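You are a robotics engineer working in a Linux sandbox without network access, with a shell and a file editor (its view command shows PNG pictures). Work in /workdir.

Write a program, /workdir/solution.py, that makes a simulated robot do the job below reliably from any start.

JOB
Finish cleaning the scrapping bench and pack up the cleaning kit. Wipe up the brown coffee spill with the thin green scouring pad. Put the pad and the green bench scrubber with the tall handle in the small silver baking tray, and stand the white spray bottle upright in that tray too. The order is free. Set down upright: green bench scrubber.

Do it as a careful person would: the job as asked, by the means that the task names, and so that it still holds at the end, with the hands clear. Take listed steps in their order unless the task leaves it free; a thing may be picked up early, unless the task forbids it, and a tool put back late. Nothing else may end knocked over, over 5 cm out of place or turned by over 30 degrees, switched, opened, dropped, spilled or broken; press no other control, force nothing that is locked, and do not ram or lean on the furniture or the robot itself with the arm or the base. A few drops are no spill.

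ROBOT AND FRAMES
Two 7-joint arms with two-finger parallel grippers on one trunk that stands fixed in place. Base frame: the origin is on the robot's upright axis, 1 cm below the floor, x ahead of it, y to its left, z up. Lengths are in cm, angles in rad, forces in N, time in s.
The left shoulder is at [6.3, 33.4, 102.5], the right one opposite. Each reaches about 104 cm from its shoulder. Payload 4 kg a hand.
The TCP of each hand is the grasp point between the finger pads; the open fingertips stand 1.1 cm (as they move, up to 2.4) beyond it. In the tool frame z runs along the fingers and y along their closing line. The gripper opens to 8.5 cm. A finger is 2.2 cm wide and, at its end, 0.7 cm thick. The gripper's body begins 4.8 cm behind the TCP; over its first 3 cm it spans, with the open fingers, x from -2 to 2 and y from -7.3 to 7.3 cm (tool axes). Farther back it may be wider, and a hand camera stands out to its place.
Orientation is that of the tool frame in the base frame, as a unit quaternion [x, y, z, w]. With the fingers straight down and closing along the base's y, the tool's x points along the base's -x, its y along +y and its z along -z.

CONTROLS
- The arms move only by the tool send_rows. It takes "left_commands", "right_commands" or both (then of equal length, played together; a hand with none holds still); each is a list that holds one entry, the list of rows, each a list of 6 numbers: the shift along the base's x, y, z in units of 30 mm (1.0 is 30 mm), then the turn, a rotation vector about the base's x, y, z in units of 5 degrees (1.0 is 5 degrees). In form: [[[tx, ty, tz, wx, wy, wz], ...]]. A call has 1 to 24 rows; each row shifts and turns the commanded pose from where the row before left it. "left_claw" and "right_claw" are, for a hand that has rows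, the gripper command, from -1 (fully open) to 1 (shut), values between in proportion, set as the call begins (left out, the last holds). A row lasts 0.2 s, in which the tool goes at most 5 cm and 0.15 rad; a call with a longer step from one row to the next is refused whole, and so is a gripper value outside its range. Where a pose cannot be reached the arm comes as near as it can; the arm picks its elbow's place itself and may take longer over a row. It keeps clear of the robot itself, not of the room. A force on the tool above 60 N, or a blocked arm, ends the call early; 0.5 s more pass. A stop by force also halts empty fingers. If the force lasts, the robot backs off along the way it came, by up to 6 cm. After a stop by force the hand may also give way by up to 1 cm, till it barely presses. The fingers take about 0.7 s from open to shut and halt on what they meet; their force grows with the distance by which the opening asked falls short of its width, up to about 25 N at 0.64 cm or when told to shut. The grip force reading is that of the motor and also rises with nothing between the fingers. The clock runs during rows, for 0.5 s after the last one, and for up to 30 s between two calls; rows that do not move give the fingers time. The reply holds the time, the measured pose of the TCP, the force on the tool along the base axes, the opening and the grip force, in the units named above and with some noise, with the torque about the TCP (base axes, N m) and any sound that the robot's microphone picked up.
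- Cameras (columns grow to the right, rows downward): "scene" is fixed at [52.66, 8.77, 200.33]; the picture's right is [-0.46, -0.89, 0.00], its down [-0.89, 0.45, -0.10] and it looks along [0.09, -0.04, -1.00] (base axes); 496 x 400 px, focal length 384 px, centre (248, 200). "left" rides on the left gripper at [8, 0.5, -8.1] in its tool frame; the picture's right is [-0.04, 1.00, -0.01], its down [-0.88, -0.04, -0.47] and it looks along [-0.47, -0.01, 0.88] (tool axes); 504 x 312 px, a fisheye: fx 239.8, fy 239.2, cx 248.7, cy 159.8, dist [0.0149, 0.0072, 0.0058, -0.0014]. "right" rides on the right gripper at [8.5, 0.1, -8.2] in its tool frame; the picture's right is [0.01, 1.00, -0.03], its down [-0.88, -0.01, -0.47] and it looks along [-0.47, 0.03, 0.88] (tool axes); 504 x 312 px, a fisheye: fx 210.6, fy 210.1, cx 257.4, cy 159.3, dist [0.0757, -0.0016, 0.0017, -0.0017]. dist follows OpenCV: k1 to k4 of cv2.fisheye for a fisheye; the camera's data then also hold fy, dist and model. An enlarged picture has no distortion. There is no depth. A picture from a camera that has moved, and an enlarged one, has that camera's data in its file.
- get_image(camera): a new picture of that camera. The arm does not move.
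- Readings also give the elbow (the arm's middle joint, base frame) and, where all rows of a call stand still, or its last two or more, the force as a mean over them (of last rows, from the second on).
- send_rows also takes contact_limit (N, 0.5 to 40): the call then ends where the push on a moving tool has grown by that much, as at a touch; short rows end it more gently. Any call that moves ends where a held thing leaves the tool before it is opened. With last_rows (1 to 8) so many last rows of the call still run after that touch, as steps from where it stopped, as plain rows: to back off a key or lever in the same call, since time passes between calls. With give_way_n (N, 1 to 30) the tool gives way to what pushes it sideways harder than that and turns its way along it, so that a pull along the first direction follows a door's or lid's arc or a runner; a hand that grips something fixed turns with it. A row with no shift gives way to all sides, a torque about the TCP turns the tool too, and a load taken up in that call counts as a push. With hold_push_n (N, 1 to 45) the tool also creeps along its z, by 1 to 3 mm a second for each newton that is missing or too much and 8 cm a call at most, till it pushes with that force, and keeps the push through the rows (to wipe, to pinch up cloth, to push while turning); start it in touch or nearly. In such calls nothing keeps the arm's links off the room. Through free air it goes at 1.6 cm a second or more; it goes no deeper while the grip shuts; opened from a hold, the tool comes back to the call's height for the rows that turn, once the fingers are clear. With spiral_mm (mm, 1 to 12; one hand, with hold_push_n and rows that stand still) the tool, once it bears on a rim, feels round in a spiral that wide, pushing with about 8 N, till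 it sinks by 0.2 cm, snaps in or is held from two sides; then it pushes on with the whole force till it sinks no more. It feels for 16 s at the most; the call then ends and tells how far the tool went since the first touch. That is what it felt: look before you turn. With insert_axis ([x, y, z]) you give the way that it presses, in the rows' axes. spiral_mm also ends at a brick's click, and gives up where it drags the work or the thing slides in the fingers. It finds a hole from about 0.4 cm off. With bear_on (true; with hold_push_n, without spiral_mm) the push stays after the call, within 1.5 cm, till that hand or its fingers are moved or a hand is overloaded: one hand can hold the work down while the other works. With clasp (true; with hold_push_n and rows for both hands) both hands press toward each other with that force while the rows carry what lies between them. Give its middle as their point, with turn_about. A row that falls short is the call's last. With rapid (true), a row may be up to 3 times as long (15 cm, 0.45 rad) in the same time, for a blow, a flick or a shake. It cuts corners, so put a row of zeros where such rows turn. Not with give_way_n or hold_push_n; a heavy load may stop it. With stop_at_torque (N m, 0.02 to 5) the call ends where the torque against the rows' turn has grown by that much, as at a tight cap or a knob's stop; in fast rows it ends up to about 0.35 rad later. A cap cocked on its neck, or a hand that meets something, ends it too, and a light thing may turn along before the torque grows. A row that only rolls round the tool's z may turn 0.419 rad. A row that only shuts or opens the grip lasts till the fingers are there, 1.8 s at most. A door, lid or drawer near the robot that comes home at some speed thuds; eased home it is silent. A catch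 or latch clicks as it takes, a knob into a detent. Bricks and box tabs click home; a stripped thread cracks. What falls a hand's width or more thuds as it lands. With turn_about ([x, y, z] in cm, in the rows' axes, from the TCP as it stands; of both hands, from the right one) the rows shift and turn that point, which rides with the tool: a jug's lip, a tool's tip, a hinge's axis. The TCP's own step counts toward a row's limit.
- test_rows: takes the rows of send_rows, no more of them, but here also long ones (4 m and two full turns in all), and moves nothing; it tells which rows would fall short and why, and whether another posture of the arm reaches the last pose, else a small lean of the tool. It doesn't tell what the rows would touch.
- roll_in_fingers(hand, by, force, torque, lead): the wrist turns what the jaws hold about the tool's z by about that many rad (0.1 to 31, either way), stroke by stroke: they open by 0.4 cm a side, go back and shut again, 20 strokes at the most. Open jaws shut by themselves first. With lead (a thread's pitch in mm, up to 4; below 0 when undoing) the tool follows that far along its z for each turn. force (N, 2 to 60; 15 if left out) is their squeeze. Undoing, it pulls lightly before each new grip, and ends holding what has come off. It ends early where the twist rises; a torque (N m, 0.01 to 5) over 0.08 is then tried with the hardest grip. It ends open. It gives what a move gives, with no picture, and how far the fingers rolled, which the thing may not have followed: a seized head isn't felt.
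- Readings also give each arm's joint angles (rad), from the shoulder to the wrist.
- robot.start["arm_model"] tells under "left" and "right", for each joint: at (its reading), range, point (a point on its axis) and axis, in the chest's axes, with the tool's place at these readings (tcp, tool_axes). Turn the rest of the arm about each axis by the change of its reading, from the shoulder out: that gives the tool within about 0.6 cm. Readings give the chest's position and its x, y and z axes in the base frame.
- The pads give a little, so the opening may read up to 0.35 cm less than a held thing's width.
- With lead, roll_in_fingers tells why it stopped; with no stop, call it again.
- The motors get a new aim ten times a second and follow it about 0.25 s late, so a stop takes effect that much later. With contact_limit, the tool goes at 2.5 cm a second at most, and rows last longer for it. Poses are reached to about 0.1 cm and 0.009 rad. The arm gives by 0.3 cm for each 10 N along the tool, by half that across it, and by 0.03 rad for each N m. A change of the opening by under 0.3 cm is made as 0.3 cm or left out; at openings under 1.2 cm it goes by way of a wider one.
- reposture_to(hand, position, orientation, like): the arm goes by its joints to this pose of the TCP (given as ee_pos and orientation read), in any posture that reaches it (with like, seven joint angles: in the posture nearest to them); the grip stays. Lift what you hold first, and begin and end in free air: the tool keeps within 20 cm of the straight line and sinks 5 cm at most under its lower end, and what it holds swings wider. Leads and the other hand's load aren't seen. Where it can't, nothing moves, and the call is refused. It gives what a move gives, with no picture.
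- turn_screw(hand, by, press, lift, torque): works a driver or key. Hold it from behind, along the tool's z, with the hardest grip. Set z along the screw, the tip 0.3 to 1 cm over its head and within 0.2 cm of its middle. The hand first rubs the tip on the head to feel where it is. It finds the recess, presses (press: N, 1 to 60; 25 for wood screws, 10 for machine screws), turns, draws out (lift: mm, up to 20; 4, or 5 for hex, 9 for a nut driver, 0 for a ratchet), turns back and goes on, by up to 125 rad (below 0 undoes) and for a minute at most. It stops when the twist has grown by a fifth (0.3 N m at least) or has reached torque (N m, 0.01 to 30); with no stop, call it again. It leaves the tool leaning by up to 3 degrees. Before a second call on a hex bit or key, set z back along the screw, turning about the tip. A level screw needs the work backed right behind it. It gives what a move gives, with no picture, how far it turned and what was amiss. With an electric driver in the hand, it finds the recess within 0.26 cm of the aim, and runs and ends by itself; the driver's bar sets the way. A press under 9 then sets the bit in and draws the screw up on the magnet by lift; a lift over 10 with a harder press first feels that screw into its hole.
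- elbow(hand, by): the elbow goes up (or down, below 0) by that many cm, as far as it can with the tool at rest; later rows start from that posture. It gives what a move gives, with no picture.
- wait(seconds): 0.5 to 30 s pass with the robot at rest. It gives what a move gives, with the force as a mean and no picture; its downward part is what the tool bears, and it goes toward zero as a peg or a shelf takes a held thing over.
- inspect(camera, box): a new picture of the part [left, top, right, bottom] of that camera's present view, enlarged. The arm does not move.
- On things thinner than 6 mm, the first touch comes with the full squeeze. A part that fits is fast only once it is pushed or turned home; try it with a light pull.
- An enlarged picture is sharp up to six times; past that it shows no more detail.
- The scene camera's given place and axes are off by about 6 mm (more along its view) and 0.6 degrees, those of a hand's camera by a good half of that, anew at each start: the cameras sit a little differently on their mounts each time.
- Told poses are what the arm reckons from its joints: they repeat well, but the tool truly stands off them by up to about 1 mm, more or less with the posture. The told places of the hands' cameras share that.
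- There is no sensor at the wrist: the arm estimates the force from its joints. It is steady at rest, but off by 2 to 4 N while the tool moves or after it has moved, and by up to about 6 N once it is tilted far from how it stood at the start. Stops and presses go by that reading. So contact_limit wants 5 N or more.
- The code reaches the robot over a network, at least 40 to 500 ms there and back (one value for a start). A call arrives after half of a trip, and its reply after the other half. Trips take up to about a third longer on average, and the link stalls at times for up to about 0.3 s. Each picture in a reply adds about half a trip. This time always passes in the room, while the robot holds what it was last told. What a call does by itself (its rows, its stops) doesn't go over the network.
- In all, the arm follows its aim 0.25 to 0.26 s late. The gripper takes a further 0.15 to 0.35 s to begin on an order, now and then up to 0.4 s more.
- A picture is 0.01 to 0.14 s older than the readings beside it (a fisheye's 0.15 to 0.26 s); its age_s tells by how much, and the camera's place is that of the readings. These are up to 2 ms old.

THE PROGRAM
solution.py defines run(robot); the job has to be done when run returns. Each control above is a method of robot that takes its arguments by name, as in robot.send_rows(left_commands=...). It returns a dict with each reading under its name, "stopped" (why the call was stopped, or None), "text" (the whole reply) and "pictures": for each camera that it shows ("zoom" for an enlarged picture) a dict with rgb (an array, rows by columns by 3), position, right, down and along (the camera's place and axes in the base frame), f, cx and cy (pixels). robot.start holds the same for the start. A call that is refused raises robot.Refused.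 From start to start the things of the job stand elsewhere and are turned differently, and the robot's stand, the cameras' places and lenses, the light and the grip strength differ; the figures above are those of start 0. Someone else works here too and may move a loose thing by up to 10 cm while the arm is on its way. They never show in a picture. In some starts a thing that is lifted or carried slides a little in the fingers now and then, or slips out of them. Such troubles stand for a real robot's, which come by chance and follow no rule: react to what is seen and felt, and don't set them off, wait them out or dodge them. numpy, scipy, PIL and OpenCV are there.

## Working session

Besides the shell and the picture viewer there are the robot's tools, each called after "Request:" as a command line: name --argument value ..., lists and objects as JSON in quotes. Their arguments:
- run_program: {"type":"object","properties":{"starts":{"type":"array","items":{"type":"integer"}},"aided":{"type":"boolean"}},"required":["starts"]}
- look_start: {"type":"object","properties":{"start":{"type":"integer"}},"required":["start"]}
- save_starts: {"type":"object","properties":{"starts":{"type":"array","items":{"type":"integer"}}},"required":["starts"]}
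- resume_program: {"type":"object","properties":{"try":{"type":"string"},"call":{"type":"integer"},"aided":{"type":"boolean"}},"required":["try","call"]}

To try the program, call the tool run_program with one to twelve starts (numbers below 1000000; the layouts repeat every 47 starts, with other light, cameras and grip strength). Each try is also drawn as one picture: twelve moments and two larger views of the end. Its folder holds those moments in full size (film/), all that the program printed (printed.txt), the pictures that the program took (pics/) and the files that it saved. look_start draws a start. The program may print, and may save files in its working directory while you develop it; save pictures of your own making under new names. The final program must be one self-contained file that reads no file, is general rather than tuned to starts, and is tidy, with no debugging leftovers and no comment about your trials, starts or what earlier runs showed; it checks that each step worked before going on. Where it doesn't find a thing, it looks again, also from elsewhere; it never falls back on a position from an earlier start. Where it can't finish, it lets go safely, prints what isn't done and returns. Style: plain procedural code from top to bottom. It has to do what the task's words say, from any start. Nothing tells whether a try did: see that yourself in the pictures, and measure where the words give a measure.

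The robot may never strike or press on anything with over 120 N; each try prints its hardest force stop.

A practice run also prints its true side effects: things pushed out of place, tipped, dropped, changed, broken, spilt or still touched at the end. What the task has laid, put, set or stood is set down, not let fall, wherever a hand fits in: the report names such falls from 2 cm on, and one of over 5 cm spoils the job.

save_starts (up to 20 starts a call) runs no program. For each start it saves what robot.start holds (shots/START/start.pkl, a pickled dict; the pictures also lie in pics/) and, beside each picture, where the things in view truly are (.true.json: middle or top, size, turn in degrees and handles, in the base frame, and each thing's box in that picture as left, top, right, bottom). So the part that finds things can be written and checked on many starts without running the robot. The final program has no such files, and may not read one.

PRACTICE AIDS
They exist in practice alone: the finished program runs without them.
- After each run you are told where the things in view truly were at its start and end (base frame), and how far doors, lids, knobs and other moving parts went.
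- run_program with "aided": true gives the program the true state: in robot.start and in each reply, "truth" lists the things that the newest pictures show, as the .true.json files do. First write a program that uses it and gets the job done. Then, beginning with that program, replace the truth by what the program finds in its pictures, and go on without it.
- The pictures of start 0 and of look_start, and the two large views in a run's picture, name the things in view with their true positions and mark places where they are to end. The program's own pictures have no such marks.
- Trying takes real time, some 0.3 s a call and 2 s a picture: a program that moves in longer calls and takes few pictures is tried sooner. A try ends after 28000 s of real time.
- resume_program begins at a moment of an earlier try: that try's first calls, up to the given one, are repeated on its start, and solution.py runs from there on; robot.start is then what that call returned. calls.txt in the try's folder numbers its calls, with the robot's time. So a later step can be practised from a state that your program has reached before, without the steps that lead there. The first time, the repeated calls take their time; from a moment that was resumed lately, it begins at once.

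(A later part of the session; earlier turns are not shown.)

View /tmp/v.png

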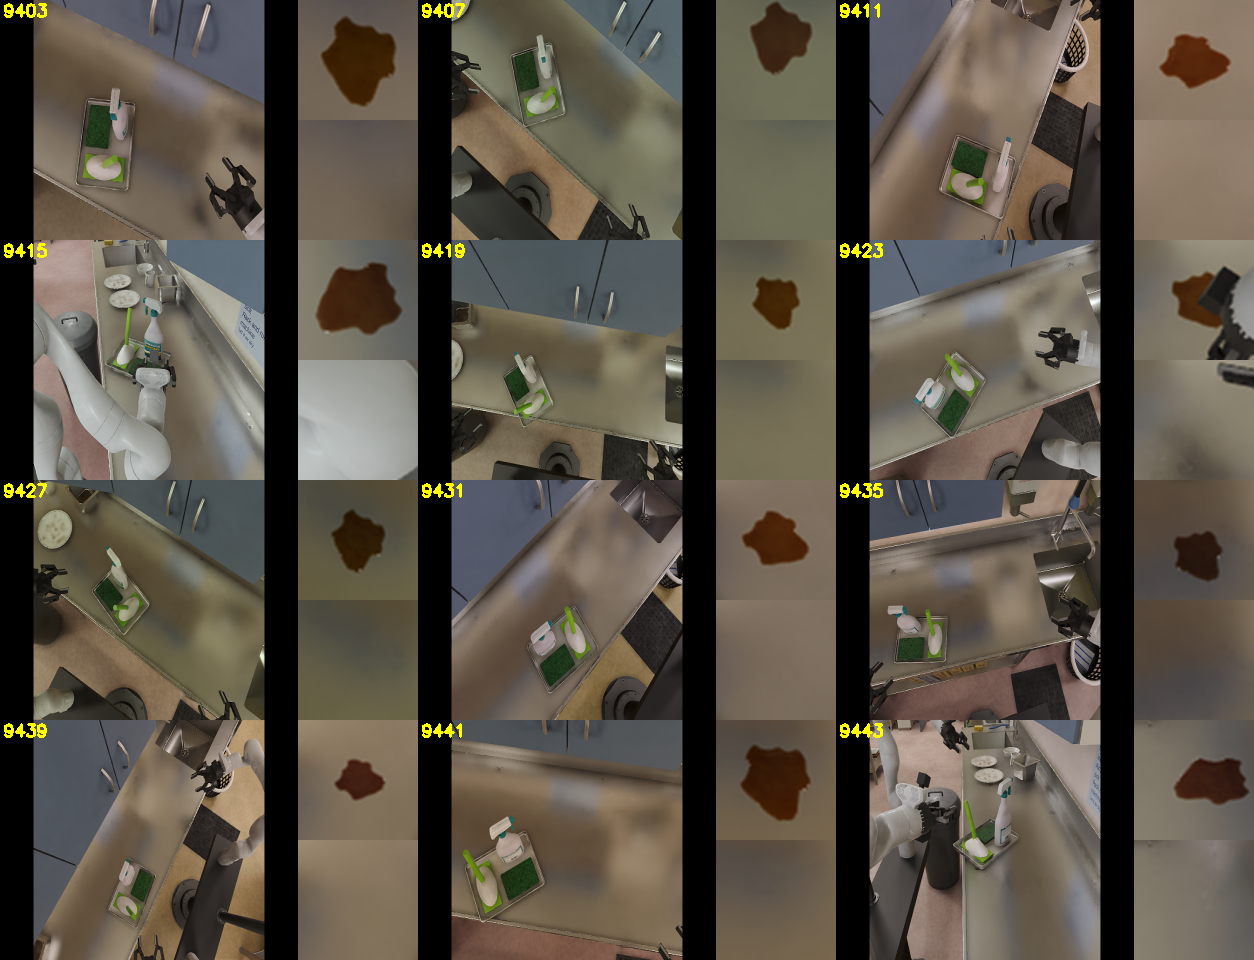

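View /tmp/w.png

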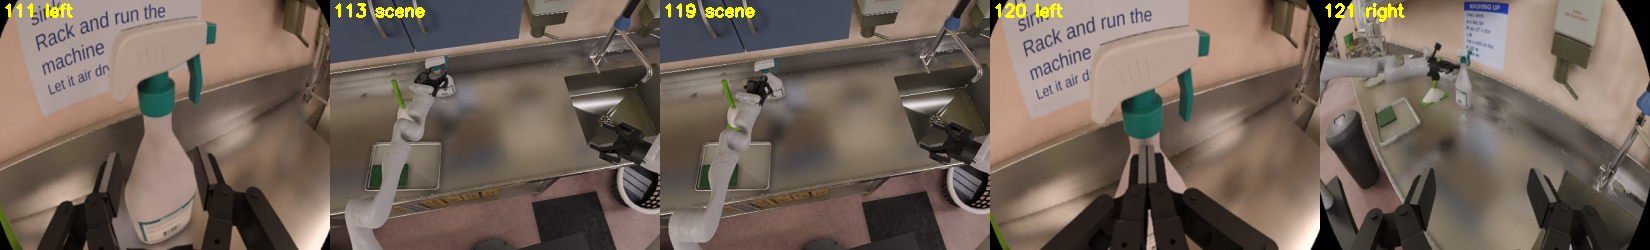

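View /workdir/runs/056_start9435/film.png

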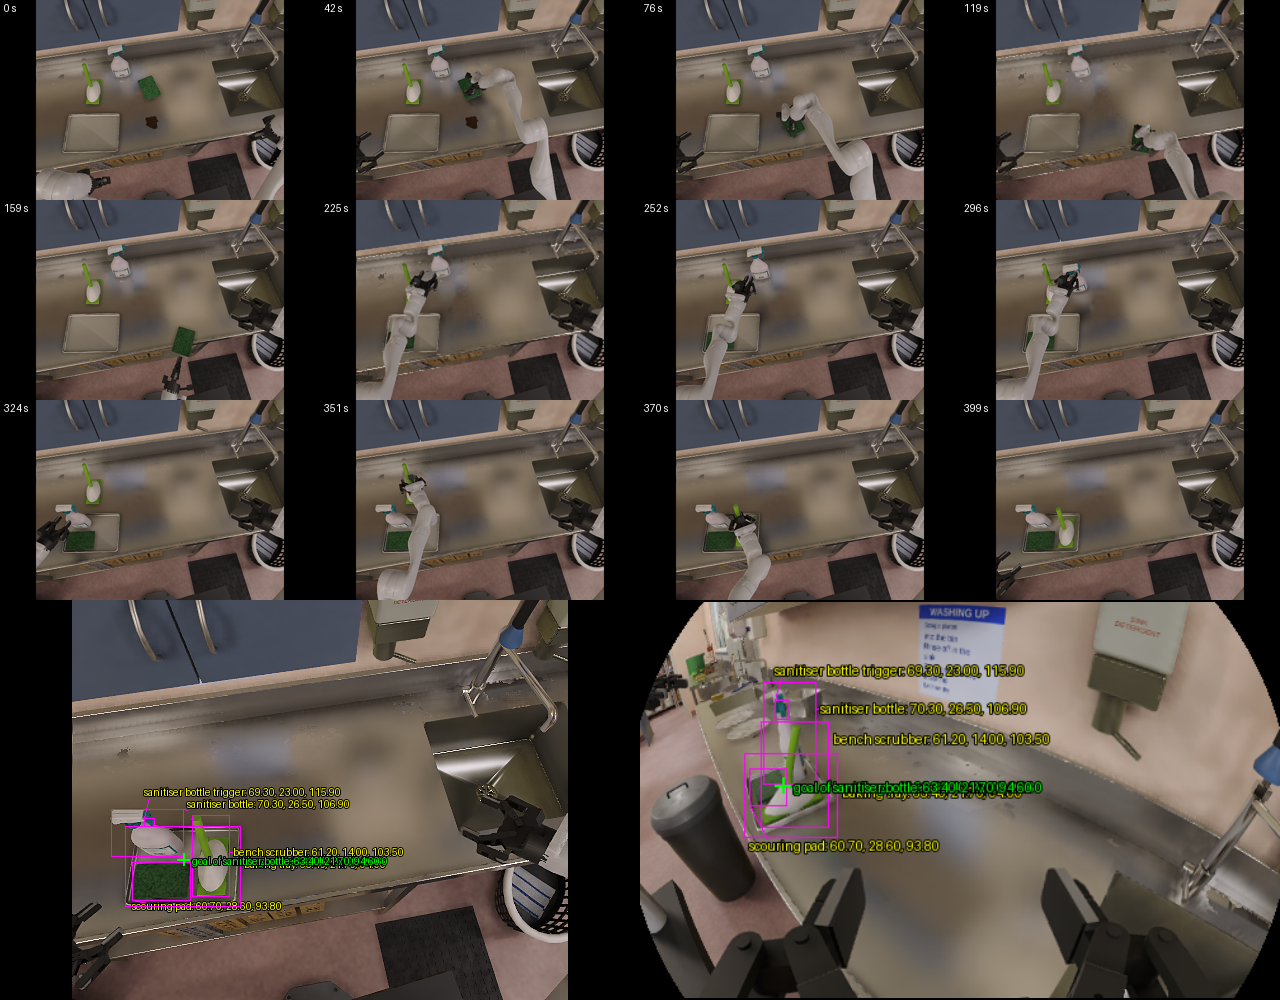

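View /workdir/runs/056_start9407/film.png

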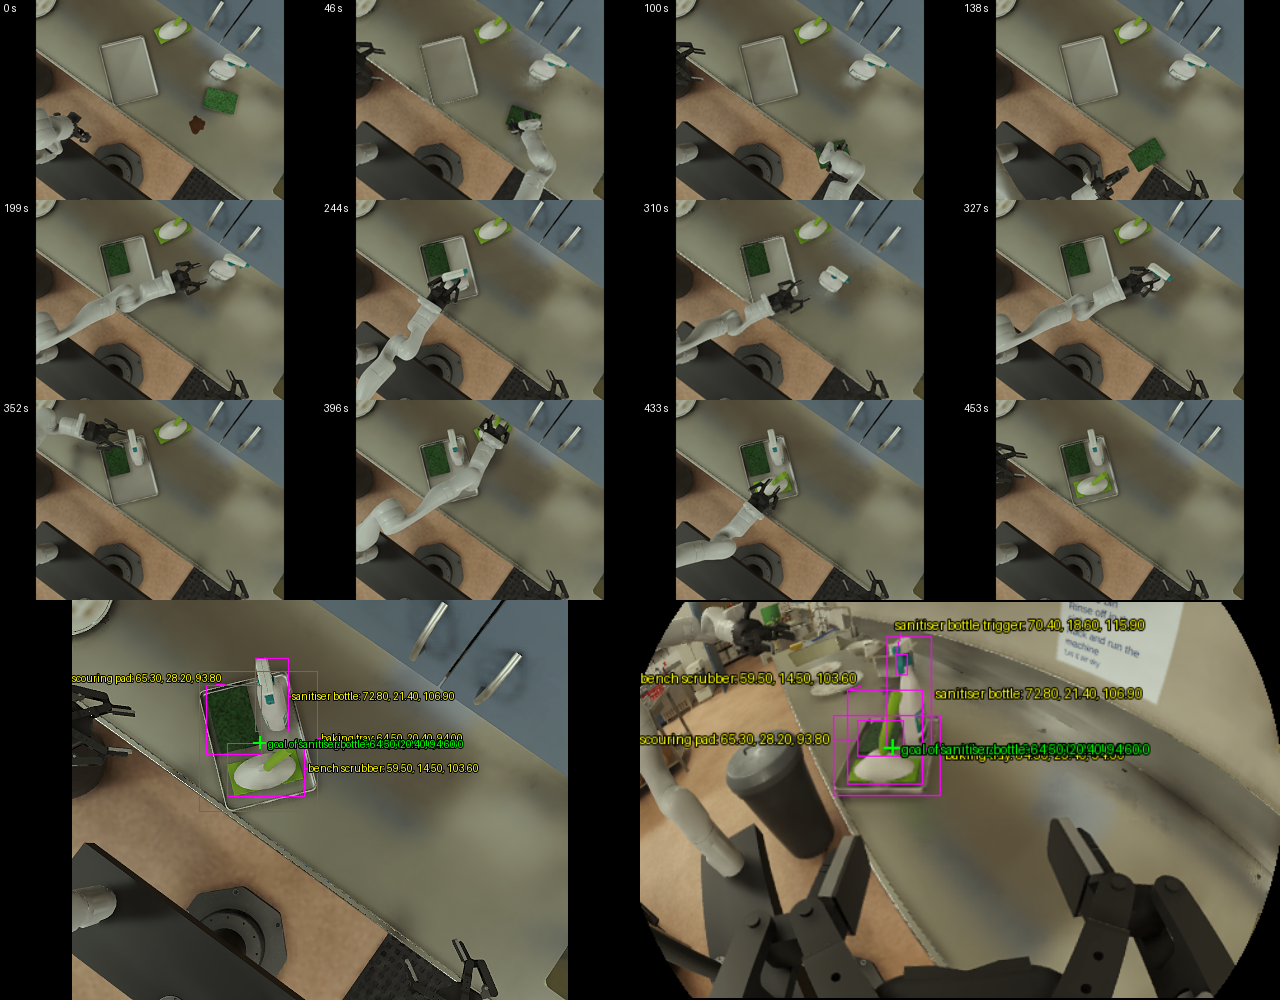

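View /workdir/runs/056_start9415/film.png

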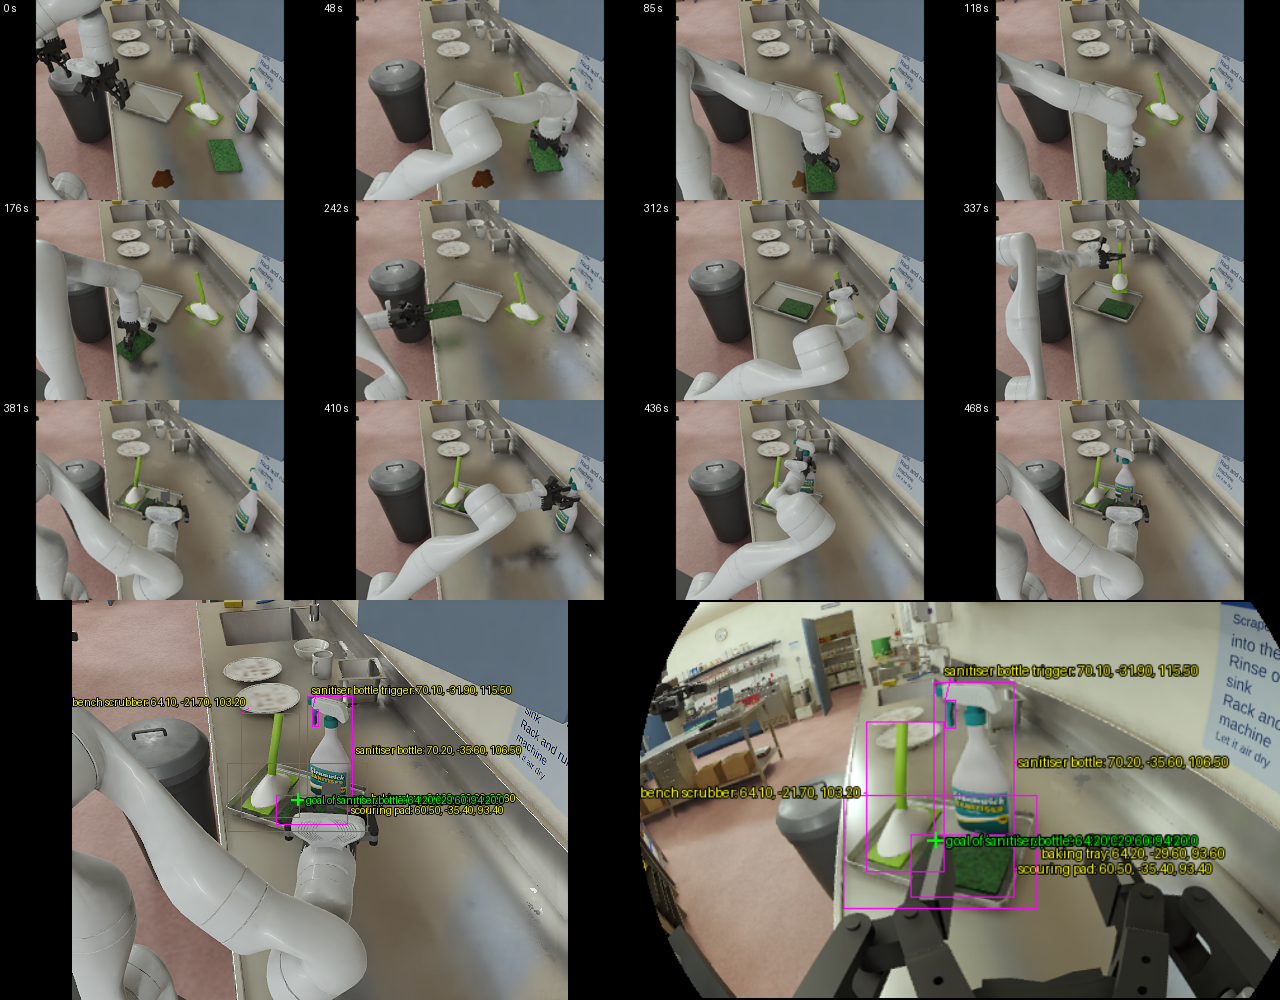

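```bash
cd /workdir; cmp solution.py dev/final_055.py && echo "clean build in place"; grep -nE "open\(|pickle|truth|DEV|start [0-9]|trial" solution.py; grep -n "print(" solution.py; head -16 solution.py
```

```text
clean build in place
2078:            print("Trouble:", trouble)
2083:        print("Not done:", "the spill is not wiped up" if name == "spill" else f"the {name} is not packed in the tray")
2085:        print("Done: the spill is wiped up and the kit stands in the tray.")
"""Wipe up the spill with the scouring pad, then pack the pad, the scrubber and the bottle into the tray.

The pad is wider than the jaws open. It is slid under the fingertips over the spill and on to the
bench's front edge, pinched there and laid in the tray. The scrubber is carried by its handle and the
bottle by its neck. Lengths are in cm; angles are in degrees, except for joints and rotation vectors.
"""
import time

import cv2
import numpy as np
from scipy import ndimage
from scipy.linalg import block_diag
from scipy.spatial import ConvexHull
from scipy.spatial.transform import Rotation

HANDS = ("left", "right")
```

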